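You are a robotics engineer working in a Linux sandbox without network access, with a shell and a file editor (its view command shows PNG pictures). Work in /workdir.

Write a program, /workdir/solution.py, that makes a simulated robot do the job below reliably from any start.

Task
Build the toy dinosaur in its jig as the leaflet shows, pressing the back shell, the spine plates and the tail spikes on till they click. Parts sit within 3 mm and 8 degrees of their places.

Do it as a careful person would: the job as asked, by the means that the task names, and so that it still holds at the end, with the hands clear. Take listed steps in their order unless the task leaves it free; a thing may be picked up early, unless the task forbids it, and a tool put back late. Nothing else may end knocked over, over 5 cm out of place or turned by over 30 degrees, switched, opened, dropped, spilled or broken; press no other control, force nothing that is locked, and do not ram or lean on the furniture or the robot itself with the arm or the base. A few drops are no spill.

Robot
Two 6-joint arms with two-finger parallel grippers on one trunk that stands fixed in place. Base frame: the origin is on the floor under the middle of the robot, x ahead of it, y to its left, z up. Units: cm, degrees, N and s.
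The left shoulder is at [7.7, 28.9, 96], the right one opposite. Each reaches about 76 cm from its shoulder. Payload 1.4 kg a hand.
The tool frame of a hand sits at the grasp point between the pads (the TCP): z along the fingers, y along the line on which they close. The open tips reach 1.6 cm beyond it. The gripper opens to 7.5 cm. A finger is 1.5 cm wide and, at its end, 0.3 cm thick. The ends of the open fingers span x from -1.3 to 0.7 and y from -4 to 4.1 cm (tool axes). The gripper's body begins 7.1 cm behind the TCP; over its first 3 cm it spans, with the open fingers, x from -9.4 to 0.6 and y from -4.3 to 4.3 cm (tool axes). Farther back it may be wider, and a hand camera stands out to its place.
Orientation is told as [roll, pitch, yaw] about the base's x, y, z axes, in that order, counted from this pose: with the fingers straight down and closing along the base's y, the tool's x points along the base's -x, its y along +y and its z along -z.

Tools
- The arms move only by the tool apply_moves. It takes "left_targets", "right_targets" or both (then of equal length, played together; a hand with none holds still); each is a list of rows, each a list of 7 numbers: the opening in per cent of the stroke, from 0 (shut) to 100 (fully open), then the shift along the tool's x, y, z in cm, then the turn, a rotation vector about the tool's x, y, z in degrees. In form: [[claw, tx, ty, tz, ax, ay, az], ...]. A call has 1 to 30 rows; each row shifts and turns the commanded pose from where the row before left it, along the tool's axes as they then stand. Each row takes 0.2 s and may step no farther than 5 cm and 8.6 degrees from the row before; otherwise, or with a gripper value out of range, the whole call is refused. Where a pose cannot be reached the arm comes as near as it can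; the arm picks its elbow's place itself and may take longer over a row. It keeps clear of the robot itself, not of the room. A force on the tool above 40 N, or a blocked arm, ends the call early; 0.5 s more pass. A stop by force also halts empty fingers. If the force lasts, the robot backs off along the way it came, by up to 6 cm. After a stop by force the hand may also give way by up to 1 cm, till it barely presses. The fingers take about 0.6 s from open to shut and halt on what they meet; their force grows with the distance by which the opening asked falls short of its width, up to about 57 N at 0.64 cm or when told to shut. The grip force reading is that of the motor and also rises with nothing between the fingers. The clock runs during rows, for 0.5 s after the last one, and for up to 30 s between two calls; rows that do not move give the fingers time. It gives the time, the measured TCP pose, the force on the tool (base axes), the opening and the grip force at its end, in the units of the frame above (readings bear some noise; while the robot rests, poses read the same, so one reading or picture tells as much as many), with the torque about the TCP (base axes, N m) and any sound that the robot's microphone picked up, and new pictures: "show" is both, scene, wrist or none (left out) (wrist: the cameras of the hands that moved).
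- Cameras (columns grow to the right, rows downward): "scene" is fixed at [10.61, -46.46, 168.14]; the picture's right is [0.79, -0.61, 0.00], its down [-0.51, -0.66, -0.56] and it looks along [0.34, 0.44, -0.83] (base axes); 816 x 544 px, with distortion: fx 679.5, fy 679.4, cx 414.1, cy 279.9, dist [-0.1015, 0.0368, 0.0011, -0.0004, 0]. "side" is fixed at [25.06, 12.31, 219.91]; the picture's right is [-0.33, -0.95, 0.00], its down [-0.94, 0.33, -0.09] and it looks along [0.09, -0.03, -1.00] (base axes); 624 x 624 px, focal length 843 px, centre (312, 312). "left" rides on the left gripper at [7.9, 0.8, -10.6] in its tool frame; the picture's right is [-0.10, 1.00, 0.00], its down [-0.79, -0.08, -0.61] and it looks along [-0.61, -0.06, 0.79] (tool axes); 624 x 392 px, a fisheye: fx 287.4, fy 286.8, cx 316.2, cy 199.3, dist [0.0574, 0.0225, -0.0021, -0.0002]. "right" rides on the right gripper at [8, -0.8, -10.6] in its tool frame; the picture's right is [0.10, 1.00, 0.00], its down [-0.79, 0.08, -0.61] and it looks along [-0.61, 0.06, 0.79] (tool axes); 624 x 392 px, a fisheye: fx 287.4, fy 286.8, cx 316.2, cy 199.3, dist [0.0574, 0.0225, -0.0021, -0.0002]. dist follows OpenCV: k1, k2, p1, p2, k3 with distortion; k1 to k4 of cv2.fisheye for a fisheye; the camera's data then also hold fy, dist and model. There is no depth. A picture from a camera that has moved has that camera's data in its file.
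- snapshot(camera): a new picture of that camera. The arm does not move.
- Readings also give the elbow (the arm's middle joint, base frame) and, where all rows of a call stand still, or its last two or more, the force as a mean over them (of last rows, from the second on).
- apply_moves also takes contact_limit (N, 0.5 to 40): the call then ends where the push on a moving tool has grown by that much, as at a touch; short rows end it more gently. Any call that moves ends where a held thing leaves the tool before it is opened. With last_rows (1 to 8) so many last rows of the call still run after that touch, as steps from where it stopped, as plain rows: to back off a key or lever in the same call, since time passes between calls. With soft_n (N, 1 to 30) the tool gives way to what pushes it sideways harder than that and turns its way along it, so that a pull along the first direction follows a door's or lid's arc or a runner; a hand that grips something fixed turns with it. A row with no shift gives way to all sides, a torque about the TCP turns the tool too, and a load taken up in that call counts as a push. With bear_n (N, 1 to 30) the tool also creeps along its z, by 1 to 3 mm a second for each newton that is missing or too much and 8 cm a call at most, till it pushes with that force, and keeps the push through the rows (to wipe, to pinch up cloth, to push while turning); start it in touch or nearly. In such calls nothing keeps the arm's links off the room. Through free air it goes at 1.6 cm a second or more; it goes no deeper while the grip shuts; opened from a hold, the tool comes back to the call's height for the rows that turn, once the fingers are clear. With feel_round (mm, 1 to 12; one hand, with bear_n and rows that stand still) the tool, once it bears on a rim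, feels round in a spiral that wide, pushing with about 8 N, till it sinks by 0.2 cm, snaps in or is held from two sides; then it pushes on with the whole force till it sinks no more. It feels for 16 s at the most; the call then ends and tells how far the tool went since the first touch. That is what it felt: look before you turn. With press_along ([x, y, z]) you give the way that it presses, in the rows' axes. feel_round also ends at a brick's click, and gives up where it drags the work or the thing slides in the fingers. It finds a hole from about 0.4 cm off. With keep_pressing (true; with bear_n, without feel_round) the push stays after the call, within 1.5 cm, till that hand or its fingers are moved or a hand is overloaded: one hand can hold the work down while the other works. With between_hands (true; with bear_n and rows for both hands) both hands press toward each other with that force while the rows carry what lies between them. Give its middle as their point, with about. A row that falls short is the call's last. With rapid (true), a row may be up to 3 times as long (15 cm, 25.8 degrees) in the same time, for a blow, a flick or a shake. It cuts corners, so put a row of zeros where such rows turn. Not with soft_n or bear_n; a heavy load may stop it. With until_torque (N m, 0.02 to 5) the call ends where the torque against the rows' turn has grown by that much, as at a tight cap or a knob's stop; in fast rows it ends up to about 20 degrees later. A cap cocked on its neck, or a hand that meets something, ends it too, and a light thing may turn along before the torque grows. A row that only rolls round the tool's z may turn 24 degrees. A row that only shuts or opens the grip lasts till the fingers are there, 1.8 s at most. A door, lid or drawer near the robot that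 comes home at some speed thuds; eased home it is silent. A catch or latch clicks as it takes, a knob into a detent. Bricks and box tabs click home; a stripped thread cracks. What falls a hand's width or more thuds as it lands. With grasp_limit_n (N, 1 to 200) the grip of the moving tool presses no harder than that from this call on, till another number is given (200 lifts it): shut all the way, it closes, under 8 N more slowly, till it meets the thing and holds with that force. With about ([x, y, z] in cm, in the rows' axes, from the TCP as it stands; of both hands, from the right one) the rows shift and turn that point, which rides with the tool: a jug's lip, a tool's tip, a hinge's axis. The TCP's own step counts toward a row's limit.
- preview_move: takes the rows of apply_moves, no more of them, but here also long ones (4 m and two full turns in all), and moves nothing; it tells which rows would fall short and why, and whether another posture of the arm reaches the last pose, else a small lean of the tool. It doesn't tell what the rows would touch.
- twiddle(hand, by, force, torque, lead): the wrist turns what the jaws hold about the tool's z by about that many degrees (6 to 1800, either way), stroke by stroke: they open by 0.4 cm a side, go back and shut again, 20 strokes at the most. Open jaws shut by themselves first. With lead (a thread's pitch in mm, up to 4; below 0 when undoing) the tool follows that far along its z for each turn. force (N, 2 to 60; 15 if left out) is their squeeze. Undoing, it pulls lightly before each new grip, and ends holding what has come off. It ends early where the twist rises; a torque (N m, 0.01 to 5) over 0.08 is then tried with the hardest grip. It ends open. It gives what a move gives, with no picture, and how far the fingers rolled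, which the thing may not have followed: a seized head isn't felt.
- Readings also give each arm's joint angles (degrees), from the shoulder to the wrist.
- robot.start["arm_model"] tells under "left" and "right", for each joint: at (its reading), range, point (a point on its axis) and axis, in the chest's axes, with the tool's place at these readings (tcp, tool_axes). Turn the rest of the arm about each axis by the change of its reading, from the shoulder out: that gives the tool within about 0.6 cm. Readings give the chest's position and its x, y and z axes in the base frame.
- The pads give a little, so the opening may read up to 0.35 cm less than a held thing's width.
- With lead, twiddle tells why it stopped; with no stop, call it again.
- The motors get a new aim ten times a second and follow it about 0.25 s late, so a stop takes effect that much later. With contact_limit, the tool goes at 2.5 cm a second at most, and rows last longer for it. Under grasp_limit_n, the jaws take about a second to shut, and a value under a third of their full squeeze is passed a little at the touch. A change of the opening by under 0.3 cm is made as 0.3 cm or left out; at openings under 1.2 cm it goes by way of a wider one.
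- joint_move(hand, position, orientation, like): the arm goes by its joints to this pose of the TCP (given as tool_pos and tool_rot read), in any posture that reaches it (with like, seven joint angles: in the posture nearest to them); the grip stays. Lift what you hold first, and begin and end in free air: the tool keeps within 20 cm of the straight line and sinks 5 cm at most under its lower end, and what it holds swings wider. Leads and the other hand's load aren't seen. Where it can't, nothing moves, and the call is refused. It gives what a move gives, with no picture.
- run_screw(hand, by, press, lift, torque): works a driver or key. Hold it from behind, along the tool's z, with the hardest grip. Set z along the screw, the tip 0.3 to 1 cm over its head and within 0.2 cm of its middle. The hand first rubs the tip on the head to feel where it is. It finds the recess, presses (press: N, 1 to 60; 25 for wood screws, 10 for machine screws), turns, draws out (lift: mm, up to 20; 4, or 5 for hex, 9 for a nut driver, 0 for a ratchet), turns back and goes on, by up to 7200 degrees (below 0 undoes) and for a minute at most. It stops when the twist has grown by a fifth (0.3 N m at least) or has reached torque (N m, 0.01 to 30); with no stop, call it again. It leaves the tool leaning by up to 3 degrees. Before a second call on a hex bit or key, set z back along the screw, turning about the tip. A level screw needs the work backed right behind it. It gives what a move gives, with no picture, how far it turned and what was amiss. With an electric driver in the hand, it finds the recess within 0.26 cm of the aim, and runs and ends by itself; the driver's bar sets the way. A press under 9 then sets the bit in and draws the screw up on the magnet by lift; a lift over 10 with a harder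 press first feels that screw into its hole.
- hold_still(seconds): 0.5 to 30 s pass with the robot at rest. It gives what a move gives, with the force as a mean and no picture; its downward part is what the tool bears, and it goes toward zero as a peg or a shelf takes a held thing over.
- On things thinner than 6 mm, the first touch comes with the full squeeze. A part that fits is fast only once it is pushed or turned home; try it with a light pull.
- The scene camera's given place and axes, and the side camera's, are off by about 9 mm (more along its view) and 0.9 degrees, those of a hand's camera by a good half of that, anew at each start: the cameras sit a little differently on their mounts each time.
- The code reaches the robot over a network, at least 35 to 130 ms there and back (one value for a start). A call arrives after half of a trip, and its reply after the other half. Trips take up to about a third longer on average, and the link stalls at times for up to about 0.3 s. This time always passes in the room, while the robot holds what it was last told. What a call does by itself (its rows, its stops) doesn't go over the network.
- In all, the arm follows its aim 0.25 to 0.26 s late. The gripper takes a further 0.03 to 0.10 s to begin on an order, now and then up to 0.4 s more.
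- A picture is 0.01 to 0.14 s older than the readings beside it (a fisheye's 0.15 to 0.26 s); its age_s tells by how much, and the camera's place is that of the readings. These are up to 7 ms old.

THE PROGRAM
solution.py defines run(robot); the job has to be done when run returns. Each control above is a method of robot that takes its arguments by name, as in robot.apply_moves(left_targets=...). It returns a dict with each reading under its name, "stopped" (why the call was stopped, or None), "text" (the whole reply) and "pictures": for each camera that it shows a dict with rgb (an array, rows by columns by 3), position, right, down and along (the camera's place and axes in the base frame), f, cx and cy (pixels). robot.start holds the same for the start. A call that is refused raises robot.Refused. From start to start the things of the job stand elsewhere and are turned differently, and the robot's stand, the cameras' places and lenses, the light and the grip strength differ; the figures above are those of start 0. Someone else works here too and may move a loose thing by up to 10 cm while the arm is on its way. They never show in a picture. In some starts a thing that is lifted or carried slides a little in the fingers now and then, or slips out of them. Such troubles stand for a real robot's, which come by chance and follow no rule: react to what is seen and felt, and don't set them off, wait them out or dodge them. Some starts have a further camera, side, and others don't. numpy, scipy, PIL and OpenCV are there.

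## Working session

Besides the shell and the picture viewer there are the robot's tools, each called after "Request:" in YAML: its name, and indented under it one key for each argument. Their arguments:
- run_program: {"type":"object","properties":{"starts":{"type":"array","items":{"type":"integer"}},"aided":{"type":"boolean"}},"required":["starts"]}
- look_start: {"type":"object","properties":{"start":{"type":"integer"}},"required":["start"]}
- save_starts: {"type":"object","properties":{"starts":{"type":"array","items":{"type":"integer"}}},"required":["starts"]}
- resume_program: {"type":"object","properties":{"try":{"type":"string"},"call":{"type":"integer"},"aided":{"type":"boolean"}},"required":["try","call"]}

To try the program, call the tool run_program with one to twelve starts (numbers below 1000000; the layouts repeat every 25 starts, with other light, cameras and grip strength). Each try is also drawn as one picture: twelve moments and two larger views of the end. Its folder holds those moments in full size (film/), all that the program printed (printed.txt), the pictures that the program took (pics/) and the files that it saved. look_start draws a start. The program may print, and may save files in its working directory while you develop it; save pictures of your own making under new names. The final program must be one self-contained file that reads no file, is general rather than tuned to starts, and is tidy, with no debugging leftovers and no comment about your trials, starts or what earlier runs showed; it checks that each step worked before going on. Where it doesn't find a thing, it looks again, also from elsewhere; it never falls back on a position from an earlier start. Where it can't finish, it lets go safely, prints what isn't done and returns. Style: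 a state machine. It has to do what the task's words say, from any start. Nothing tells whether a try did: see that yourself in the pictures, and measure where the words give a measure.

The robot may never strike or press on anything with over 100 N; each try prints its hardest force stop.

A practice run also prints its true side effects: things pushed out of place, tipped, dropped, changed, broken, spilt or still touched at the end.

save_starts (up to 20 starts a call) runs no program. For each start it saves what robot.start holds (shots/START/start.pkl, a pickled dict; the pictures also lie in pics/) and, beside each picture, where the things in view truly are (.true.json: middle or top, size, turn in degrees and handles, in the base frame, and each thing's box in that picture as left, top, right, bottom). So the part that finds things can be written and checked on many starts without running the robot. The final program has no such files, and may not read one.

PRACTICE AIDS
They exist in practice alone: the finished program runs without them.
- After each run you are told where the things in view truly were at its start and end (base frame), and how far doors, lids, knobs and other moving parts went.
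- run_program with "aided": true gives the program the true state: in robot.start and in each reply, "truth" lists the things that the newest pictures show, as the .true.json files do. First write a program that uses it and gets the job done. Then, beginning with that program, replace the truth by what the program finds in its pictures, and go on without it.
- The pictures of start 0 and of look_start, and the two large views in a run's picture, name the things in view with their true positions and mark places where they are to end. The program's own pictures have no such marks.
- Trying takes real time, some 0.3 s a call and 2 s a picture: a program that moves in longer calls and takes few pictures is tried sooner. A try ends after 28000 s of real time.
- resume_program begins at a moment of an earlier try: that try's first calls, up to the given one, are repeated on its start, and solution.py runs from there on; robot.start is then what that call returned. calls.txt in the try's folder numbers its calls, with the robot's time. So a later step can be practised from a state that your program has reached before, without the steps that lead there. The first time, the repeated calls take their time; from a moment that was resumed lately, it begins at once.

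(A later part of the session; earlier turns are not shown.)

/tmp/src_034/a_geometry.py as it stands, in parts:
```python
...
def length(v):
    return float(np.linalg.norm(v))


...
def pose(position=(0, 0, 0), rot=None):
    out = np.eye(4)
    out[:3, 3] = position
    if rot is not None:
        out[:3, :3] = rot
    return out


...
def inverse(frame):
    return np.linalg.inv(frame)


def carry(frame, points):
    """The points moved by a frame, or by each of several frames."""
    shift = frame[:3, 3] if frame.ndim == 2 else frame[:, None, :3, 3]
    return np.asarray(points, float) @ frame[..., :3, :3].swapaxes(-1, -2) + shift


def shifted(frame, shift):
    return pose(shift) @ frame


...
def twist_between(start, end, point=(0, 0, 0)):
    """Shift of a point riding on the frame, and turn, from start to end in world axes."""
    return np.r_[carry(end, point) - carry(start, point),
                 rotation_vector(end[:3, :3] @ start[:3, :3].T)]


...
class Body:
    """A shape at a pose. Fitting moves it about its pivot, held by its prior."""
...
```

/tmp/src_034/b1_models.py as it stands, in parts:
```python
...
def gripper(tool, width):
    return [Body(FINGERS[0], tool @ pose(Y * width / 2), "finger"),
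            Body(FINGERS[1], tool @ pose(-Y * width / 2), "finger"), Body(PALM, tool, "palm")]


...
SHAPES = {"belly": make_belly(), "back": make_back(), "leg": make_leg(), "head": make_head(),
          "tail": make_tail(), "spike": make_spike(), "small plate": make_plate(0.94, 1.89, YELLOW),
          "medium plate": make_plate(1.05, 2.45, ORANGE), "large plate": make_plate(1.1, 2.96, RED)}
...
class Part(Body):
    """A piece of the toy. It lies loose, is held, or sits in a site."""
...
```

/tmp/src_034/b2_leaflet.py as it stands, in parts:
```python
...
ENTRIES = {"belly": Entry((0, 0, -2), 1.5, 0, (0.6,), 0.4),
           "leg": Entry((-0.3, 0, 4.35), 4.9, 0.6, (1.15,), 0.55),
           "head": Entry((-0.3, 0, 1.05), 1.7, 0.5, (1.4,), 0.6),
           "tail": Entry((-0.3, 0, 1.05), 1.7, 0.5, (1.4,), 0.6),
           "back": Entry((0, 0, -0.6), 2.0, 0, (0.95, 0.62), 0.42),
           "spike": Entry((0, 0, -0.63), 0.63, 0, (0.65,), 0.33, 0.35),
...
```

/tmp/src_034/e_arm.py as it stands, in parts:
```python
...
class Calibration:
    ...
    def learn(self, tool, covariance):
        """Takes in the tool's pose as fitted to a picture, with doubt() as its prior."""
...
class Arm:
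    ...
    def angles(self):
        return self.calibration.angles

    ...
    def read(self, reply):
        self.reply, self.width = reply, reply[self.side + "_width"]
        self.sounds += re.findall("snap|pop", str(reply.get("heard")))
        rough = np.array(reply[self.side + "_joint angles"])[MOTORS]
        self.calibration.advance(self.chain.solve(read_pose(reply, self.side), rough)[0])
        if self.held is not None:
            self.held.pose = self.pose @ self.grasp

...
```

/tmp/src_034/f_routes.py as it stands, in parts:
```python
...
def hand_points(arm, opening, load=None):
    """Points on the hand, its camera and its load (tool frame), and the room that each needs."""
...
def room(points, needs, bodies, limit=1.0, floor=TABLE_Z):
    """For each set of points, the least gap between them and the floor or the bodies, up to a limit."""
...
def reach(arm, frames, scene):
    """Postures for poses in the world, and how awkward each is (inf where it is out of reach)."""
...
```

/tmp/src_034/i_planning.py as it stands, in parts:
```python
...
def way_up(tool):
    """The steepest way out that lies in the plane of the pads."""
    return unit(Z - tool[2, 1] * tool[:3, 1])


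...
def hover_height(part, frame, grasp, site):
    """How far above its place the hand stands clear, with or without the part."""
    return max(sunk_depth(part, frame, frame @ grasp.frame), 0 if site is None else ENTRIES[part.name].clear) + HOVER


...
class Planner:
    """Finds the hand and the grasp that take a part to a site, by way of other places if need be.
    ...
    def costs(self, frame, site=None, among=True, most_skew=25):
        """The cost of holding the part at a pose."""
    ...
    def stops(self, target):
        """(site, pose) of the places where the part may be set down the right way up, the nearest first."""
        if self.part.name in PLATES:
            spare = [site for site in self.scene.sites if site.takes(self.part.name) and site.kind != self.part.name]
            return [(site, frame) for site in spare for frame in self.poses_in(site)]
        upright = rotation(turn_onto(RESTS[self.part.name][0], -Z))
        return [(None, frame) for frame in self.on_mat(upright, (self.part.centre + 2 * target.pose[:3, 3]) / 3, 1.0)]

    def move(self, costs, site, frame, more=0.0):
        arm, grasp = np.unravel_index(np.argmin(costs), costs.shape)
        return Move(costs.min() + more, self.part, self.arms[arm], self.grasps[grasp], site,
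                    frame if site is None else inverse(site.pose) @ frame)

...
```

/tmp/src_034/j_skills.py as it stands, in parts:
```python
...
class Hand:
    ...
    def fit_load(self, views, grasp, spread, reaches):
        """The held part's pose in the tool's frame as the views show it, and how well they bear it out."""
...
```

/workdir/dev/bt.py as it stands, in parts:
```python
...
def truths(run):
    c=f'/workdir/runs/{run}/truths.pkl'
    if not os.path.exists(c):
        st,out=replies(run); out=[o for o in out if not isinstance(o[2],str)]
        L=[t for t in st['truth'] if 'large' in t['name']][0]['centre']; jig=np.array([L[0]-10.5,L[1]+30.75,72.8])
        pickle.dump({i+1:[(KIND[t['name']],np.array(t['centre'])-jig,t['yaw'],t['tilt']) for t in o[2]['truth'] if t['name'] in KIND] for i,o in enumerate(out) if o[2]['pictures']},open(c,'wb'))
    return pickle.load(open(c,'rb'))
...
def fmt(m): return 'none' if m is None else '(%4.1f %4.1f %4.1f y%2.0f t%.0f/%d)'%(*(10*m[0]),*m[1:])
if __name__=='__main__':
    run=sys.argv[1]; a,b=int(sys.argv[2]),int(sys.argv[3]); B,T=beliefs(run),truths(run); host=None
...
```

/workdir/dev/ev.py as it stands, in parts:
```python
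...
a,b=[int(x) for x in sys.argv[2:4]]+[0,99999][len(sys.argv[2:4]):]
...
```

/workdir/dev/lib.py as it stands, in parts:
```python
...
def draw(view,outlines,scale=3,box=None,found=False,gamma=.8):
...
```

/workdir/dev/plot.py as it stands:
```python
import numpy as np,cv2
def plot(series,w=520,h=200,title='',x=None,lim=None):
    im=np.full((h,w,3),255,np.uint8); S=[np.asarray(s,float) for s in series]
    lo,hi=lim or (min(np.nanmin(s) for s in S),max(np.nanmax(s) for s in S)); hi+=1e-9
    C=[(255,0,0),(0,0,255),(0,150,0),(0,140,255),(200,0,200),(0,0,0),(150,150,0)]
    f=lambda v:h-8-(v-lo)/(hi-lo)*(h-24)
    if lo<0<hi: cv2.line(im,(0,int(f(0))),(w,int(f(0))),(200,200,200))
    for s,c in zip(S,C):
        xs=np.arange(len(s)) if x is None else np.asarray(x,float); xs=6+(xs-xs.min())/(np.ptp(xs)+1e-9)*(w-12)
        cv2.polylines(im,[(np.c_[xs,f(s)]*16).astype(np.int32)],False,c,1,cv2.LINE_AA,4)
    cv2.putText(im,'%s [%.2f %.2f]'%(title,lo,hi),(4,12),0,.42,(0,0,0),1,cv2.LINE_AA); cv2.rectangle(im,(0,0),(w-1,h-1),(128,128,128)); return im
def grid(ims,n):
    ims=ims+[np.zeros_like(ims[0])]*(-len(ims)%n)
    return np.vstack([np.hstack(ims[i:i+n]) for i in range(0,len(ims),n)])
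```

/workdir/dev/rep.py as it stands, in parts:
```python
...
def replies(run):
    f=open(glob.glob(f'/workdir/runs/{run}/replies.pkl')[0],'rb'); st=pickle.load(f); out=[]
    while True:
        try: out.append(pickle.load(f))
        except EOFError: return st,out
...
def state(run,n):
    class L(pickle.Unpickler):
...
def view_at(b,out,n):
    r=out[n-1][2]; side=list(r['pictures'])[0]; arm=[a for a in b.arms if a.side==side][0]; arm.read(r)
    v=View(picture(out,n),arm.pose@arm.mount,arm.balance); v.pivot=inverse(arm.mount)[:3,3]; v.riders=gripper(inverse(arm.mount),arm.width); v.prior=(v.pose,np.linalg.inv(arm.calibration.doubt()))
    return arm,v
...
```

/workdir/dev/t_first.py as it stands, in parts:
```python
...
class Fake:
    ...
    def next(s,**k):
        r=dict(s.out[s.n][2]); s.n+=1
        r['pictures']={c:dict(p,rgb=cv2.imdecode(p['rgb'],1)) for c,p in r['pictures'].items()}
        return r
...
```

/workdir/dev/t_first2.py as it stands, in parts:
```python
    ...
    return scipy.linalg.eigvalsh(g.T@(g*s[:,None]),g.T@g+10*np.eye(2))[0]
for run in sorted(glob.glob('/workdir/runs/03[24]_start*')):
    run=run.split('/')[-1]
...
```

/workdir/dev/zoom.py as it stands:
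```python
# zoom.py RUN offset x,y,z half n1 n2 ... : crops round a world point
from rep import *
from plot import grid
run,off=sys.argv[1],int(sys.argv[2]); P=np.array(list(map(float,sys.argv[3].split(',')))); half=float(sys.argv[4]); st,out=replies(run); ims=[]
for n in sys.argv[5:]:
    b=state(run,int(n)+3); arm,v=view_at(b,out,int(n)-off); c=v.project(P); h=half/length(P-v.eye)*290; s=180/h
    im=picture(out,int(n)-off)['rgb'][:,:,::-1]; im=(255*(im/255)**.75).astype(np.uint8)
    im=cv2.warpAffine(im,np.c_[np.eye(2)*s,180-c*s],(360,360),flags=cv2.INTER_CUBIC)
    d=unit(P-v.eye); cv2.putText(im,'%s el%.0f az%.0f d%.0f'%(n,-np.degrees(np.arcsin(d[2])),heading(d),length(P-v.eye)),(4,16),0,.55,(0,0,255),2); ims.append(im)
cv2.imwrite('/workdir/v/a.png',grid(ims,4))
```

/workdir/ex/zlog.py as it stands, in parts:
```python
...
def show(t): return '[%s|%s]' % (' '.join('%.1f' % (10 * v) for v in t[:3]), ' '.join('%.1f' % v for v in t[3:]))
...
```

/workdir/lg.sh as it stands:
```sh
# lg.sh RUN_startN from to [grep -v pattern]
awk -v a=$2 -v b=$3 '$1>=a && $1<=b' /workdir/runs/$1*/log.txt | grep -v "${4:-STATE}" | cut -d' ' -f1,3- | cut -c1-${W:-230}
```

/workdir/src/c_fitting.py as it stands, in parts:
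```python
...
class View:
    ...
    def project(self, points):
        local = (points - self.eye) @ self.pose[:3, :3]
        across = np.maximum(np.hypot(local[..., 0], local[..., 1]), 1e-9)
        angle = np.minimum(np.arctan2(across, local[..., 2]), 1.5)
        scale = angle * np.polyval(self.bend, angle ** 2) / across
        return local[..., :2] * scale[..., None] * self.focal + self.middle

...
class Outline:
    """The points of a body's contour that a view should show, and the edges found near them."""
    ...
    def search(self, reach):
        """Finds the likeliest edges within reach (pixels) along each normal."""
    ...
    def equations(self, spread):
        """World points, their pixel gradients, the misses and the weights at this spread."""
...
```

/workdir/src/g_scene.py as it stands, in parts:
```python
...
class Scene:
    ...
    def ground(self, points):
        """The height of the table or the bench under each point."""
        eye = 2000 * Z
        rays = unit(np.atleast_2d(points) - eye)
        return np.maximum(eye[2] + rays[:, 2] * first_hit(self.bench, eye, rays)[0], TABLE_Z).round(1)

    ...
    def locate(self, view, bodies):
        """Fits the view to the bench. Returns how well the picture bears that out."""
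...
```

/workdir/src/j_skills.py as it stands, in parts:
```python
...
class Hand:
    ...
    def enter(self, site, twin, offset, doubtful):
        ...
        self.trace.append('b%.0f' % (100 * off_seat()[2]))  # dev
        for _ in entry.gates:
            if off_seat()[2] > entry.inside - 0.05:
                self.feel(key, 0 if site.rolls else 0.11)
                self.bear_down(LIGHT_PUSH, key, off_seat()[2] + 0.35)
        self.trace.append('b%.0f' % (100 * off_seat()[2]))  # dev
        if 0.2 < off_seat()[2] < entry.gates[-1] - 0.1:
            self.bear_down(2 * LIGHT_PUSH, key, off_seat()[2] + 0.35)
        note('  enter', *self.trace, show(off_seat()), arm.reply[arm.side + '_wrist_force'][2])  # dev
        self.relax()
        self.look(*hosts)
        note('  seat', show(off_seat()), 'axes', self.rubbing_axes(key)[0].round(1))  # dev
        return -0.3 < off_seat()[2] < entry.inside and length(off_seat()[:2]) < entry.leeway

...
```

```bash
cd /workdir && W=200 bash lg.sh 034_start42 1319 1430 "STATE\|lower" | grep -v "look#[0-9]* [0-9.]* \[[^]]*\]$" | head -50; W=200 bash lg.sh 034_start42 1600 1770 "STATE" | grep -v "look#[0-9]* [0-9.]* \[[^]]*\]$" | head -50
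```

```text
1319  look#1319 0.79 [0.4 0.1 -1.4|0.1 0.1 -0.1] | belly 0.69 [0.5 2.2 0.0|0.1 -0.2 -0.6]
1319 PLAN small plate on the head right cost 14.9 from [ 10.5 -40.8   1.8] to medium plate on the tail [0. 0. 0.]  [[1.0, 0.0, 0.0], [0.0, -0.38, -0.92], [0.0, 0.09, 2.39]]
1322  look#1322 0.84 [-0.5 -0.1 0.3|0.2 0.1 -0.1] | small plate 0.92 [-0.0 0.1 0.0|-0.5 -0.2 0.3]
1330  look#1330 0.81 [-0.1 0.2 0.5|-0.1 0.0 -0.1] | small plate 0.71 [-0.2 -0.2 -0.1|1.3 1.6 1.2]
1336   at grasp [-1.0 -0.6 -0.5|-1.6 -1.8 0.1]
1337   width 1.79 of 1.88 force 50.8
1338  look#1338 0.80 [-0.3 0.4 -0.1|-0.0 0.0 0.1] | small plate 0.60 [0.3 -0.8 0.0|-0.6 1.8 2.2]
1338   grasp [-1.4 -0.1 -0.3|-1.9 3.5 -1.5] glimpse [0.0 -0.0 -0.1|-0.4 1.9 -0.3]
1344  look#1344 0.71 [-0.1 0.2 -0.0|0.1 0.0 0.1] | belly 0.68 [-0.7 -0.4 0.3|0.4 0.5 0.1] | tail 0.75 [0.4 -1.0 0.0|0.2 -0.0 -0.2]
1344   held 0.70 [-0.5 0.1 0.2|-2.1 -7.6 1.5] w 1.79
1348   EXAMINE 2 0.76 [-1.3 0.7 -0.4|-2.7 -7.2 2.0] [0.74 0.73 0.74 0.74 0.73 0.75]
1348 MISHAP the small plate has slid in the fingers
1353 REPLAN cost 52.3 to None [-10.2   4.2   0.9]
1355   held 0.24 [0.2 0.1 -0.6|0.0 0.5 0.1] w 1.79
1359   EXAMINE 2 0.32 [-0.1 0.1 0.1|0.2 1.3 0.4] [0.32 0.3  0.31 0.3  0.3  0.33]
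1367   down [0.0 -0.3 -0.5|-0.3 -0.1 0.1]
1377 found [] missing ['small plate']
1380 found [('small plate', array([-11.1,   3.8,   0.3]), np.float64(0.8))] missing []
1380 PLAN small plate on the head right cost 14.6 from [ 10.5 -25.8   1.8] to medium plate on the tail [0. 0. 0.]  [[1.0, 0.0, 0.0], [0.0, -0.38, -0.92], [0.0, 0.09, 2.39]]
1384  look#1384 0.88 [-1.1 -0.6 -0.3|-0.0 0.3 -0.1] | small plate 0.92 [-0.0 -0.0 0.1|-0.1 0.2 0.2]
1389  look#1389 0.81 [-0.7 -0.3 -0.3|-0.0 0.1 0.0] | small plate 0.70 [-0.9 -0.1 -0.5|0.0 -7.6 0.2]
1393   at grasp [-0.3 0.1 -0.9|-0.1 8.3 0.1]
1394   width 1.79 of 1.88 force 50.8
1395  look#1395 0.81 [-0.4 -0.0 -0.0|0.0 0.0 -0.1] | small plate 0.71 [0.8 0.4 0.4|0.2 9.7 -0.1]
1395   grasp [-3.4 -0.2 -0.5|-0.1 1.5 0.0] glimpse [0.2 0.0 -0.4|-0.0 -0.3 -0.2]
1400  look#1400 0.71 [0.9 -0.3 -0.5|0.1 -0.0 0.0] | belly 0.68 [0.1 0.2 -0.0|0.1 0.0 0.1] | tail 0.74 [0.0 -0.1 -0.0|-0.0 -0.3 -0.1]
1400   held 0.81 [-0.4 -0.0 0.0|-0.2 -4.9 -0.4] w 1.79
1404   EXAMINE 2 0.79 [-1.5 0.0 0.3|-0.3 -5.5 -0.8] [0.79 0.79 0.79 0.79 0.79 0.78]
1411  look#1411 0.70 [-1.0 -0.9 -1.2|-0.1 0.3 -0.0] | belly 0.64 [-0.2 -0.3 0.1|-0.1 0.1 -0.2] | tail 0.70 [0.0 0.0 0.0|-0.2 0.7 -0.0]
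1419   enter 21,17,44 2,0,1 > [-0.9 -0.3 1.0|0.4 0.3 0.1] -45 b10 b10 [-0.9 -0.3 1.0|0.4 0.3 0.1] 1.2
1421  look#1421 0.69 [0.2 -0.3 0.2|-0.0 -0.0 -0.0] | belly 0.65 [-0.2 -0.2 0.0|0.1 0.0 0.1] | tail 0.73 [-0.6 -0.5 -0.0|0.2 -0.4 0.6]
1421   seat [0.3 -0.1 1.5|0.3 0.2 -0.5] axes [ 1. -0.  0.]
1428  look#1428 0.72 [-1.4 -0.8 0.4|-0.0 0.3 0.1] | small plate 0.91 [0.6 0.6 -0.3|-0.1 -0.0 -0.4] | tail 0.71 [0.1 0.2 0.0|-0.4 0.7 -0.3]
1428 PLAN small plate on the head left cost 3.5 from [-0.2 -8.6  7.4] to small plate on the head [0. 0. 0.]  [[0.0, 1.0, 0.0], [0.5, 0.0, -0.87], [-0.58, 0.0, 2.19]]
1605  look#1605 0.84 [0.1 -0.8 -0.6|-0.0 0.1 -0.1] | tail 0.78 [0.1 0.0 0.0|-0.1 0.3 0.4]
1605 PLAN small plate on the tail left cost 32.4 from [-11.1   3.8   0.3] to None [-9.9  8.   0.2] rough [[0.0, -0.0, -1.0], [-0.0, 1.0, -0.0], [0.5, -1.48, 0.6]]
1609  look#1609 0.72 [-0.4 -0.3 -0.8|0.0 0.0 -0.0] | small plate 0.77 [-0.6 0.3 -0.0|-0.0 -0.1 -1.4]
1614  look#1614 0.72 [0.2 0.4 0.1|0.1 -0.0 0.1] | small plate 0.82 [-0.4 0.3 -0.0|-0.0 0.0 -0.5]
1618   lower 11,14,71 -10,13,30 -17,2,10 -16,-0,2 -10,-2,52 14,-13,37 2,-5,18 0,-5,13 -3,0,-3
1618   at grasp [-0.3 0.0 -0.3|-0.0 0.2 -0.2]
1619   width 2.55 of 2.590001326145759 force 11.3
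1620  look#1620 0.72 [-0.3 -0.2 0.2|0.0 -0.0 0.0] | small plate 0.72 [-1.1 -0.4 0.0|-0.1 -0.0 0.1]
1620   grasp [-0.5 -0.1 -1.2|-0.0 -0.2 -0.3] 
1631   down [-0.1 -0.1 0.1|-0.3 0.1 0.1]
1639 found [] missing ['small plate']
1642 found [('small plate', array([-10.4,   8. ,   0.3]), np.float64(0.95))] missing []
1642 PLAN small plate on the tail left cost 31.6 from [-10.4   8.    0.3] to None [-12.5 -16.3   0.2] rough [[0.0, 0.0, 1.0], [0.0, 1.0, -0.0], [0.5, -1.48, 0.6]]
1645  look#1645 0.67 [0.1 0.4 -0.4|0.1 -0.1 0.0] | small plate 0.80 [-0.5 0.5 -0.0|0.0 -0.1 -0.5]
1652  look#1652 0.62 [0.4 -0.6 0.2|-0.1 -0.1 -0.1] | small plate 0.76 [0.0 0.1 -0.0|-0.0 0.0 0.3]
1655   lower -10,12,53 -20,15,13 9,3,13 0,7,5 -6,-6,5 -11,-4,-7 -7,-10,44 10,-9,33 -2,2,15 -2,0,3
1655   at grasp [-0.2 0.0 0.3|-0.2 -0.1 -0.1]
1656   width 2.55 of 2.5900030910975875 force 13.3
1657  look#1657 0.64 [0.3 0.6 0.1|0.1 -0.1 0.1] | small plate 0.64 [0.2 0.6 0.0|0.0 0.0 -0.9]
1657   grasp [0.1 -0.2 -0.1|-0.1 -0.1 0.9] 
1667   down [-1.2 0.9 -0.8|0.0 -0.0 -0.2]
1676 found [] missing ['small plate']
1679 found [] missing ['small plate']
1682 found [('small plate', array([-13.2, -16. ,   0.3]), np.float64(0.46))] missing []
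1682 PLAN small plate on the tail right cost 23.3 from [-13.2 -16.    0.3] to rack [0. 0. 0.]  [[-1.0, 0.0, 0.0], [0.0, 0.71, -0.71], [0.0, -1.36, 1.54]]
1685  look#1685 0.71 [0.1 -1.3 -0.4|-0.3 0.0 0.0] | small plate 0.86 [-0.3 -0.4 -0.1|-0.0 -0.1 0.7]
1691  look#1691 0.66 [0.3 -0.4 0.6|-0.0 -0.1 0.0] | small plate 0.80 [0.1 0.0 -0.0|-0.0 0.1 0.4]
1696 MISHAP the fingers don't get round the small plate
1701 PLAN small plate on the tail right cost 23.5 from [-13.2 -16.    0.2] to rack [0. 0. 0.]  [[-1.0, 0.0, 0.0], [0.0, 0.71, -0.71], [0.0, -1.36, 1.54]]
1704  look#1704 0.68 [-0.6 0.3 -0.7|-0.1 0.1 0.1] | small plate 0.84 [-0.0 -0.0 0.0|-0.0 -0.1 0.1]
1712  look#1712 0.66 [-0.0 -0.1 0.1|0.0 -0.0 -0.0] | small plate 0.77 [0.0 -0.1 -0.0|0.0 0.1 0.1]
1717   lower 10,6,84 10,6,41 8,3,11 5,9,6 4,8,4 -2,-1,1 -3,-0,53 -2,1,28 -0,4,26 -1,3,27 1,5,27 1,6,25
1717   at grasp [0.1 0.6 2.5|-0.3 0.6 0.1]
1719   width 0.0 of 1.88 force 39.6
1719 MISHAP the fingers missed the small plate
1728 found [] missing ['small plate']
1731 found [('small plate', array([-11.8, -16.5,   0.2]), np.float64(0.63))] missing []
1731 PLAN small plate on the tail right cost 22.9 from [-11.8 -16.5   0.2] to rack [0. 0. 0.]  [[-1.0, 0.0, 0.0], [0.0, 0.71, -0.71], [0.0, -1.36, 1.54]]
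1734  look#1734 0.70 [0.1 -1.0 0.3|-0.2 -0.1 0.0] | small plate 0.80 [-0.6 -0.5 -0.0|-0.0 0.0 2.4]
1741  look#1741 0.66 [-0.0 -0.3 -0.1|-0.0 0.0 -0.0] | small plate 0.81 [-0.0 -0.2 -0.0|-0.0 0.1 -0.1]
1745 MISHAP the fingers don't get round the small plate
1751 PLAN small plate on the tail right cost 23.0 from [-11.9 -16.5   0.2] to rack [0. 0. 0.]  [[-1.0, 0.0, 0.0], [0.0, 0.71, -0.71], [0.0, -1.36, 1.54]]
1754  look#1754 0.70 [-0.9 0.2 -1.0|-0.1 0.2 0.1] | small plate 0.84 [-0.0 0.1 0.0|-0.0 -0.1 -0.3]
1761  look#1761 0.72 [0.0 -0.4 0.4|-0.1 -0.0 0.0] | small plate 0.79 [0.1 -0.0 -0.0|0.0 0.0 0.2]
1768 MISHAP the fingers don't get round the small plate
```

```bash
cd /workdir/dev && cat > t_x.py <<'E'
from rep import *
run=sys.argv[1]; st,out=replies(run)
for n in map(int,sys.argv[2:]):
    b=state(run,n+3); arm=b.move.arm; arm.read(out[n-1][2]); T=arm.pose
    print(n,arm.side,'x',T[:3,0],'y',T[:3,1],'z',T[:3,2],'p',T[:3,3],'F',out[n-1][2][arm.side+'_wrist_force'],arm.angles.round(0))
    pts,needs=hand_points(arm,arm.width); P=carry(T,pts); k=np.argsort(P[:,2]-b.scene.ground(P))[:4]
    print('  lowest',[(pts[i].round(2).tolist(),P[i].round(2).tolist()) for i in k])
E
python3 t_x.py 034_start42 1696 1717 1745 1768; python3 zoom.py 034_start42 0 -13,-16,0.3 4 1685 1691 1712 1741
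```

```text
1696 right x [ 0.605 -0.349  0.716] y [-0.504 -0.864  0.006] z [ 0.616 -0.364 -0.699] p [-13.928 -15.292   2.114] F [-1.5, -5.0, 8.3] [ 63.  51. 109.  19. 134. -82.]
  lowest [([-0.75, -1.74, 1.63], [-12.5, -14.12, 0.43]), ([-0.75, -1.38, 1.63], [-12.68, -14.43, 0.43]), ([-0.75, 1.38, 1.63], [-14.08, -16.82, 0.45]), ([-0.75, 1.74, 1.63], [-14.26, -17.13, 0.45])]
1717 right x [ 0.62  -0.352  0.701] y [-0.502 -0.865  0.011] z [ 0.602 -0.359 -0.713] p [-14.002 -15.467   1.871] F [-1.6, -4.0, 7.4] [ 63.  51. 110.  18. 133. -83.]
  lowest [([-0.75, -1.74, 1.63], [-12.61, -14.28, 0.16]), ([-0.75, -1.38, 1.63], [-12.79, -14.59, 0.17]), ([-0.75, 1.38, 1.63], [-14.18, -16.99, 0.2]), ([-0.75, 1.74, 1.63], [-14.36, -17.3, 0.2])]
1745 right x [ 0.608 -0.335  0.719] y [-0.486 -0.874  0.004] z [ 0.628 -0.352 -0.695] p [-12.598 -16.01    2.165] F [-3.6, -4.2, 9.4] [ 61.  50. 111.  14. 135. -87.]
  lowest [([-0.75, -1.76, 1.63], [-11.17, -14.79, 0.49]), ([-0.75, -1.4, 1.63], [-11.35, -15.1, 0.49]), ([-0.75, 1.4, 1.63], [-12.71, -17.56, 0.5]), ([-0.75, 1.76, 1.63], [-12.89, -17.88, 0.5])]
1768 right x [ 0.629 -0.327  0.706] y [-0.487 -0.873  0.029] z [ 0.607 -0.362 -0.708] p [-12.64  -16.078   2.012] F [-4.8, -7.3, 14.6] [ 60.  51. 111.  16. 134. -88.]
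  lowest [([-0.75, -1.74, 1.63], [-11.27, -14.9, 0.28]), ([-0.75, -1.38, 1.63], [-11.45, -15.21, 0.29]), ([-0.75, 1.38, 1.63], [-12.8, -17.63, 0.37]), ([-0.75, 1.74, 1.63], [-12.97, -17.95, 0.38])]
```

View /workdir/v/a.png

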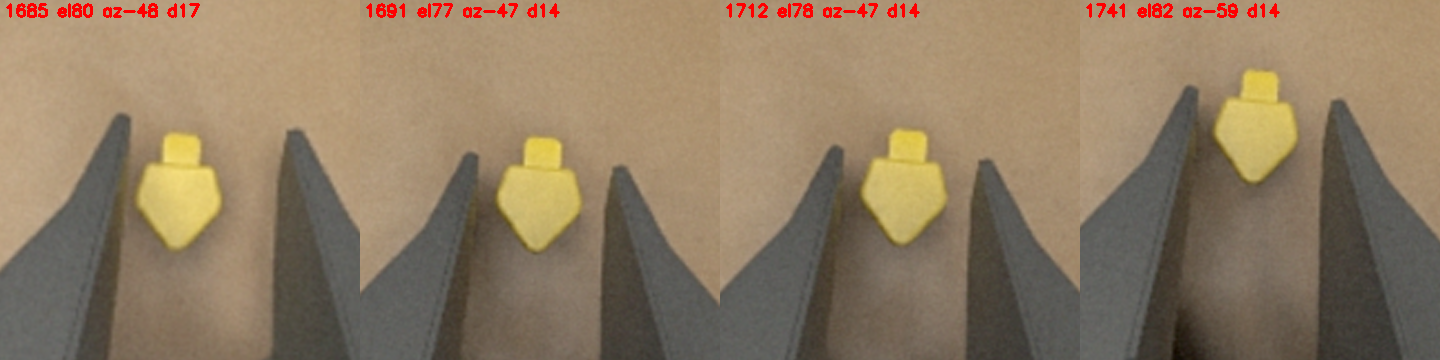

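```bash
cd /workdir/dev && cat > t_x2.py <<'E'
from rep import *
run,n=sys.argv[1],int(sys.argv[2]); b=state(run,n); sc=b.scene
arm=next(a for a in b.arms if a.held is not None); p=arm.held; g=b.hands[arm].hold
pl=Planner(sc,b.arms,p,[g])
for site,frame in pl.stops(b.target):
    tool=frame@g.frame; up=shifted(tool,way_up(tool)*hover_height(p,frame,g,site)); r=reach(arm,np.array([tool,up]),sc)[1]
    if not np.isfinite(r).all(): continue
    bodies=sc.bodies(p)+[Body(p.shape,frame,'self')]
    pts,needs=hand_points(arm,g.opening); lifts=way_up(tool)*np.array([0,.6,1.3,2.2,3.4,5])[:,None,None]
    gaps=[(room(carry(tool,pts)+lifts,needs,[x],.35).min().round(2),x.name) for x in bodies]
    shut=carry(tool,hand_points(arm,g.width*(g.width>1))[0])+lifts[:3]
    oth=[(room(shut,needs,[x],.6).min().round(2),x.name) for x in bodies[:-1] if x.name!='mat']
    print(site.name,site.pose[:3,3].round(1),'z',tool[:3,2].round(2),'skew %.0f'%np.degrees(np.arcsin(tool[2,1])),'reach',r.round(1),*min(gaps),*min(oth),pl.costs(frame,site)[:,0])
E
python3 t_x2.py 034_start42 1353; cd ..; python3 dev/ev.py 034_start45 700 9999; python3 dev/ev.py 034_start47 300 9999
```

```text
rack [  5.  -25.8   1.2] z [ 0.32 -0.08 -0.94] skew -4 reach [0. 0.] 0.31 racks 0.35 racks [  inf 1.194]
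rack [  5.  -30.8   1.2] z [ 0.32 -0.08 -0.94] skew -4 reach [0. 0.] 0.31 racks 0.35 racks [  inf 1.194]
rack [  5.  -35.8   1.2] z [ 0.32 -0.08 -0.94] skew -4 reach [0. 0.] 0.31 racks 0.35 racks [  inf 1.194]
rack [  5.  -40.8   1.2] z [ 0.32 -0.08 -0.94] skew -4 reach [0. 0.] 0.31 racks 0.35 racks [  inf 1.194]
rack [ 10.5 -30.8   1.2] z [ 0.32 -0.08 -0.94] skew -4 reach [0.4 1. ] 0.31 racks 0.35 racks [  inf 2.268]
rack [ 10.5 -40.8   1.2] z [ 0.32 -0.08 -0.94] skew -4 reach [0.  0.1] 0.31 racks 0.35 racks [  inf 1.253]
== 034_start45 X(0.68 0.8mm 7d) <711 medium has slid in fingers> <713 REPLAN cost 0.9 to medium@back [0. 0. > e2 p32 X(0.65 1.0mm 1d) e-1 <788 None pop> p32 X(0.76 0.7mm 5d) e-0 <829 medium is not where it should be> | 831 medium@back l1 <834 medium is not where it should be> | 836 medium@back l1 <839 medium is not where it should be> | 841 medium@back l1 <844 medium is not where it should be> | 846 medium@back l1 <849 medium is not where it should be> | 851 medium@back l1 <854 medium is not where it should be> | 856 medium@back l1 <859 medium is not where it should be> | 861 medium@back l1 <864 medium is not where it should be>
== 034_start47 | 330 leg l2 e0 | 389 leg l21->[ 3.4 20. 0. ]rough | 440 leg l1 e0 | 497 head r61->[ -8.5 -29.1 0.6] <522 NO SIDE VIEW> | 541 head r62->[ -8.3 -29.1 1.2] | 584 head r62->[ -8.4 -33. 1.2] | 634 head r62->[ -7.2 -34.3 1.3] | 680 head r62->[-10.4 -28.3 1.2] | 728 head r62->[ -8.8 -36.7 1.2] | 774 head r62->[ -9. -28.7 1.3] | 822 head r62->[ -9.1 -36.6 1.2] | 865 head r62->[ -7.7 -29.6 1.3]
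```

```bash
cd /workdir && W=210 bash lg.sh 034_start45 685 832 "STATE\|lower" | grep -v "look#[0-9]* [0-9.]* \[[^]]*\]$" | head -50; cd dev; python3 bt.py 034_start45 685 832 all | cut -c1-200
```

```text
686  look#686 0.75 [-0.8 0.5 0.4|0.2 0.2 0.1] | medium plate 0.92 [0.1 -1.5 0.1|-0.8 0.5 0.5]
695  look#695 0.76 [-0.7 0.1 0.0|0.1 0.1 -0.1] | medium plate 0.75 [-0.0 1.4 -0.2|-0.3 -0.1 -1.1]
698   at grasp [0.6 -0.3 -0.5|1.1 -0.4 -0.2]
699   width 0.41 of 0.5 force 60.4
700  look#700 0.76 [0.0 -0.0 -0.0|0.0 -0.0 -0.0] | medium plate 0.53 [-0.3 0.2 0.0|0.4 1.4 1.0]
700   grasp [-1.7 0.2 -1.5|1.4 -1.1 -1.4] glimpse [-0.2 -0.0 0.3|0.2 -0.8 -0.1]
706  look#706 0.64 [0.3 -0.1 -0.3|0.0 0.0 0.0] | belly 0.47 [1.5 -0.6 -0.0|0.1 -1.2 0.9]
706   held 0.77 [0.7 0.1 1.1|-0.4 -6.7 -0.3] w 0.41
711   EXAMINE 2 0.68 [-0.8 0.1 0.2|-0.0 -7.4 -0.9] [0.68 0.69 0.66 0.67 0.68 0.69]
711 MISHAP the medium plate has slid in the fingers
713 REPLAN cost 0.9 to medium plate on the back [0. 0. 0.]
715  look#715 0.67 [0.4 0.2 0.4|-0.0 -0.1 0.0] | belly 0.54 [-0.6 -0.6 0.0|-0.7 0.8 -0.0]
715   held 0.64 [0.3 0.1 -0.6|-0.5 0.5 0.3] w 0.41
723  look#723 0.66 [0.1 0.1 0.3|0.0 0.0 0.0] | belly 0.53 [0.0 -0.3 0.0|-0.5 -0.0 0.1]
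737   enter -4,6,6 -1,6,3 > [0.1 -0.0 2.2|-0.7 -0.2 0.1] -46 b23 b23 [-0.6 0.6 1.6|-0.6 0.0 0.1] 7.2
739  look#739 0.67 [0.2 0.1 0.6|-0.0 -0.0 0.1] | belly 0.55 [0.0 -0.2 -0.0|0.2 0.1 -0.6]
739   seat [-0.3 0.3 2.8|-0.8 -0.1 0.7] axes [-0. -1.  0.]
747   press 32 [-7.2 2.9 -9.4|0.8 1.9 0.1] [1.4, 0.4, 29.1] []
755  look#755 0.84 [0.5 -0.1 -0.5|-0.0 -0.0 -0.0] | belly 0.23 [0.0 0.0 0.0|0.0 0.0 0.0]
757   held 0.54 [-3.3 -0.2 -1.8|0.3 -4.5 0.2] w 0.41
761   EXAMINE 2 0.65 [-0.8 0.2 0.5|-0.5 -0.5 -0.1] [0.65 0.67 0.65 0.65 0.66 0.67]
781   enter 2,4,6 -9,1,-7 > [1.1 1.4 -1.3|-0.1 0.0 -0.2] 0 b-13 b-13 [1.1 1.4 -1.3|-0.1 0.0 -0.2] 1.4
783   seat [1.1 1.5 -1.3|-0.1 0.0 -0.2] axes [-0. -1.  0.]
788   ! apply_moves None pop 
791   press 32 [5.5 3.0 -17.5|1.0 -1.2 0.1] [2.3, -1.4, 19.3] ['pop']
798  look#798 0.63 [-0.0 -0.1 -0.4|-0.0 0.0 -0.0] | belly 0.04 [0.0 0.0 0.0|0.0 0.0 0.0]
800   held 0.77 [0.2 -0.0 -0.7|-0.1 1.1 0.3] w 0.41
804   EXAMINE 2 0.76 [0.5 0.1 -0.5|0.1 5.1 -0.2] [0.73 0.71 0.75 0.7  0.72 0.71]
820   enter 3,9,16 -10,5,-3 > [0.2 0.5 -1.0|0.7 0.4 -0.1] 0 b-10 b-10 [0.2 0.5 -1.0|0.7 0.4 -0.1] 2.1
822   seat [0.2 0.5 -0.8|0.7 0.5 -0.1] axes [-0. -1.  0.]
829  look#829 0.64 [0.6 -0.0 -0.5|0.0 -0.0 0.0] | medium plate 0.00 [0.0 0.0 0.0|0.0 0.0 0.0]
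829 MISHAP the medium plate is not where it should be
831 PLAN medium plate on the back left cost 1.1 from [ 0.1  0.1 10.4] to medium plate on the back [ 0. -0.  0.]  [[0.0, 1.0, 0.0], [0.0, 0.0, -1.0], [-0.1, 0.0, 2.03]]
686 l back (-1.0  0.4 -0.2 y-1 t1/0) 
695 l back (-1.0  0.4 -0.2 y-1 t1/0) 
700 l back (-1.0  0.4 -0.2 y-1 t1/0) 
706 l held ( 0.3  0.5  0.2 y 1 t0/1) back (-0.1 -0.2 -0.2 y 0 t1/0) 
709 r back (-0.1 -0.2 -0.2 y 0 t1/0) 
710 l held ( 0.2  0.8 -0.3 y 1 t0/1) back (-0.1 -0.2 -0.2 y 0 t1/0) 
713 REPLAN cost 0.9 to medium plate -> medium plate on the back  
715 l held (-0.4 -1.9 -0.6 y 2 t0/8) back (-0.3 -0.5 -0.2 y 0 t0/0) 
723 l held (-0.8 -0.5 -0.8 y 2 t0/8) back (-0.3 -0.5 -0.2 y 0 t1/0) 
739 l held (-0.6 -1.3 -0.4 y 2 t1/9) back (-0.2  0.1 -0.2 y-0 t1/0) 
739 l held (-0.6 -1.3 -0.4 y 2 t1/9) back (-0.2  0.1 -0.2 y-0 t1/0) seat [-0.3 0.3 2.8|-0.8 -0.1 0.7] axes [-0. -
755 l held (-0.9 -1.4  0.9 y 3 t1/9) back ( 0.8  1.1 -14.2 y 2 t1/3) 
757 l held (-0.1 -1.3  0.0 y 2 t0/8) back ( 0.8 -0.9 -44.2 y 2 t1/2) 
759 r back (-29.2  0.1 -12.2 y 5 t1/20) 
760 l held (-0.4 -1.2  0.8 y 2 t0/8) back (-29.2  0.1 -12.2 y 5 t1/20) 
769 l held (-0.5 -1.1 -1.1 y 3 t0/8) back (-29.2  0.1 -12.2 y 5 t1/20) 
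783 l held ( 0.0 -1.2 -0.0 y 3 t0/8) back (-29.2  0.1 -12.2 y 6 t1/20) 
783 l held ( 0.0 -1.2 -0.0 y 3 t0/8) back (-29.2  0.1 -12.2 y 6 t1/20) seat [1.1 1.5 -1.3|-0.1 0.0 -0.2] axes [-0. -
798 l held ( 0.4 -0.1 -0.3 y 3 t4/9) back (-129.2 -2.9 46.8 y-5 t1/31) 
800 l held (-0.8 -1.6 -0.6 y 3 t0/8) back (-129.2 -2.9 46.8 y-5 t1/31) 
802 r back (-129.2 -2.9 46.8 y-5 t1/31) 
803 l held (-0.4 -0.4 -0.4 y 3 t1/8) back (-129.2 -2.9 46.8 y-5 t1/31) 
810 l held (-1.0 -0.3 -1.0 y 3 t0/3) back (-129.2 -2.9 46.8 y-5 t1/31) 
822 l held (-0.8  0.7 -0.7 y 3 t1/3) back (-129.2 -2.9 46.8 y-5 t1/31) 
822 l held (-0.8  0.7 -0.7 y 3 t1/3) back (-129.2 -2.9 46.8 y-5 t1/31) seat [0.2 0.5 -0.8|0.7 0.5 -0.1] axes [-0. -1
829 l back (-129.2 -2.9 46.8 y-5 t1/31) 
831 PLAN medium plate on the back -> medium plate on the back  [[0.0, 1.0, 0.0], [0.0, 0.0, -1.0], [-0.1, 0.0, 2.03]]
```

```bash
cd /workdir/dev && cat zoom.py | head -30; cat > t_x3.py <<'E'
from rep import *
from plot import grid
run,n0=sys.argv[1],int(sys.argv[2]); ns=list(map(int,sys.argv[3:])); st,out=replies(run)
b=state(run,n0); holder=next(a for a in b.arms if a.held is not None); hand=b.hands[holder]; sc=b.scene; views=[]
for n in ns:
    for a in b.arms: a.read(out[n-1][2])
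    arm,v=view_at(b,out,n); sc.locate(v,sc.bodies()+gripper(arm.partner.pose,arm.partner.width)); arm.calibration.learn(v.pose@inverse(arm.mount),v.covariance); v.pose=arm.pose@arm.mount; views.append(v)
ims=[]
def pics(grasp):
    p=Part(holder.held.name,holder.pose@grasp); B=sc.bodies(holder.held)+gripper(holder.pose,holder.width)+[p]
    for v in views:
        os_=[Outline(v,x,B) for x in [p]+B[-4:-2]]; os_=[o for o in os_ if len(o)]
        for o in os_: o.search(4); o.equations(1)
        c=v.project(p.centre); r=2.6*v.focal[0]/length(p.centre-v.eye)
        ims.append(draw(v,os_,380,np.r_[c-r,c+r]))
pics(holder.grasp)
for vs in (views,views[:1],views[1:]):
    g,q=hand.fit_load(vs,holder.grasp,.5,(12,6,3)); print(len(vs),'%.2f'%q,show(twist_between(holder.grasp,g,ENTRIES[holder.held.name].key)))
    if vs is views: pics(g)
cv2.imwrite('/workdir/v/a.png',grid(ims,4))
E
python3 t_x3.py 034_start45 704 709 710
```

```text
# zoom.py RUN offset x,y,z half n1 n2 ... : crops round a world point
from rep import *
from plot import grid
run,off=sys.argv[1],int(sys.argv[2]); P=np.array(list(map(float,sys.argv[3].split(',')))); half=float(sys.argv[4]); st,out=replies(run); ims=[]
for n in sys.argv[5:]:
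    b=state(run,int(n)+3); arm,v=view_at(b,out,int(n)-off); c=v.project(P); h=half/length(P-v.eye)*290; s=180/h
    im=picture(out,int(n)-off)['rgb'][:,:,::-1]; im=(255*(im/255)**.75).astype(np.uint8)
    im=cv2.warpAffine(im,np.c_[np.eye(2)*s,180-c*s],(360,360),flags=cv2.INTER_CUBIC)
    d=unit(P-v.eye); cv2.putText(im,'%s el%.0f az%.0f d%.0f'%(n,-np.degrees(np.arcsin(d[2])),heading(d),length(P-v.eye)),(4,16),0,.55,(0,0,255),2); ims.append(im)
cv2.imwrite('/workdir/v/a.png',grid(ims,4))
2 0.67 [-0.8 0.2 0.2|-0.0 -7.4 -0.8]
1 0.79 [0.6 0.1 0.1|-0.2 2.7 0.0]
1 0.74 [-1.3 0.0 0.5|0.2 -8.7 -0.3]Traceback (most recent call last):
  File "/workdir/dev/t_x3.py", line 20, in <module>
    cv2.imwrite('/workdir/v/a.png',grid(ims,4))
                                   ~~~~^^^^^^^
  File "/workdir/dev/plot.py", line 14, in grid
    return np.vstack([np.hstack(ims[i:i+n]) for i in range(0,len(ims),n)])
                      ~~~~~~~~~^^^^^^^^^^^^
    return _nx.concatenate(arrs, 1, dtype=dtype, casting=casting)
           ~~~~~~~~~~~~~~~^^^^^^^^^^^^^^^^^^^^^^^^^^^^^^^^^^^^^^^
ValueError: all the input array dimensions except for the concatenation axis must match exactly, but along dimension 0, the array at index 0 has size 380 and the array at index 1 has size 376
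```

View /workdir/v/a.png

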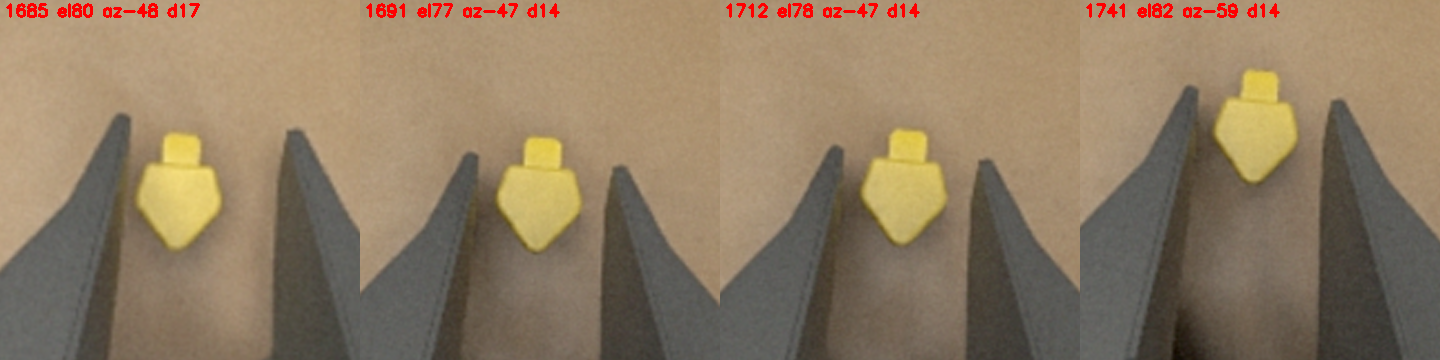

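```bash
cd /workdir/dev && sed -i 's/ims.append(draw(v,os_,380,np.r_\[c-r,c+r\]))/ims.append(cv2.resize(draw(v,os_,380,np.r_[c-r,c+r]),(380,380)))/' t_x3.py && python3 t_x3.py 034_start45 704 709 710
```

```text
2 0.67 [-0.8 0.2 0.2|-0.0 -7.4 -0.8]
1 0.79 [0.6 0.1 0.1|-0.2 2.7 0.0]
1 0.74 [-1.3 0.0 0.5|0.2 -8.7 -0.3]
```

View /workdir/v/a.png

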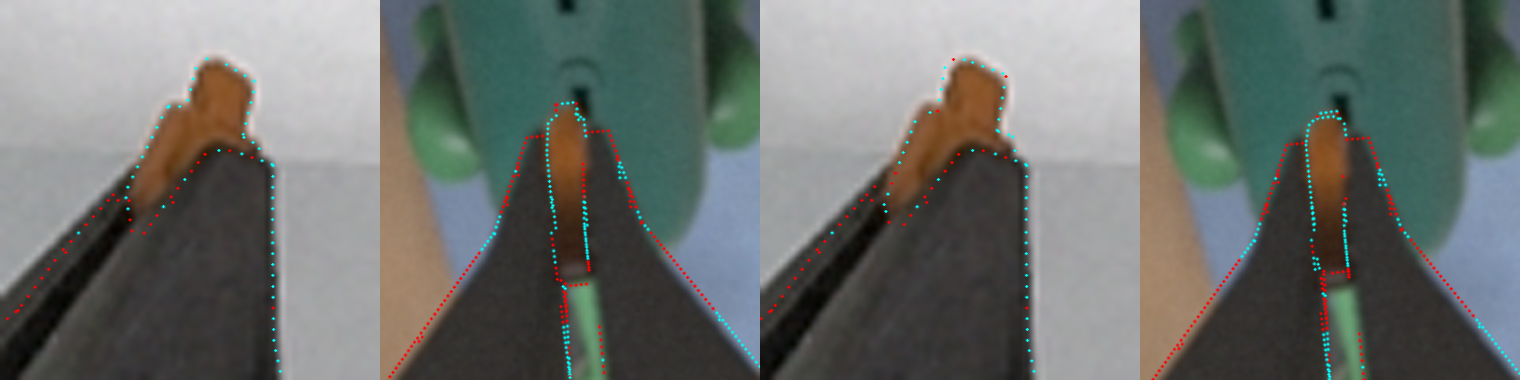

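```bash
cd /workdir/dev && cat > t_ex.py <<'E'
from bt import *
def cases(pat):
  for f in sorted(glob.glob('/workdir/runs/%s/log.txt'%pat)):
    run=f.split('/')[3]; looks=[]; dl=None; L=[]
    for l in open(f):
        w=l.split()
        if len(w)<3 or not w[0].isdigit(): continue
        if w[2]=='STATE' and w[3]=='deliver': dl=int(w[0]); first=True
        if w[2].startswith('look#'): looks.append(int(w[2][5:]))
        if w[2]=='EXAMINE':
            if first: L.append((dl,looks[-3:],' '.join(w[4:11])))
            first=False
    if L:
        st,out=replies(run); T=truths(run); ok=[i for i,o in enumerate(out) if not isinstance(o[2],str)]; out=[out[i] for i in ok]
        for dl,ns,txt in L:
            b=state(run,dl); holder=next(a for a in b.arms if a.held is not None); sc=b.scene; views=[]
            for n in ns:
                for a in b.arms: a.read(out[n-1][2])
                arm,v=view_at(b,out,n); sc.locate(v,sc.bodies()+gripper(arm.partner.pose,arm.partner.width)); arm.calibration.learn(v.pose@inverse(arm.mount),v.covariance); v.pose=arm.pose@arm.mount; views.append(v)
            b.robot=None
            yield run,ns[-1],b,holder,views[1:],T[ns[-1]]
if __name__=='__main__':
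    C=list(cases('03[24]_start*')); print(len(C))
    import io
    class P(pickle.Pickler):
        def persistent_id(s,o):
            for k,v in SHAPES.items():
                if o is v: return k
    P(open('/tmp/ex_cases.pkl','wb')).dump(C)
E
timeout 570 python3 t_ex.py; ls -la /tmp/ex_cases.pkl
```

```text
102
-rw-r--r-- 1 agent agent 646073334 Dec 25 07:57 /tmp/ex_cases.pkl
```

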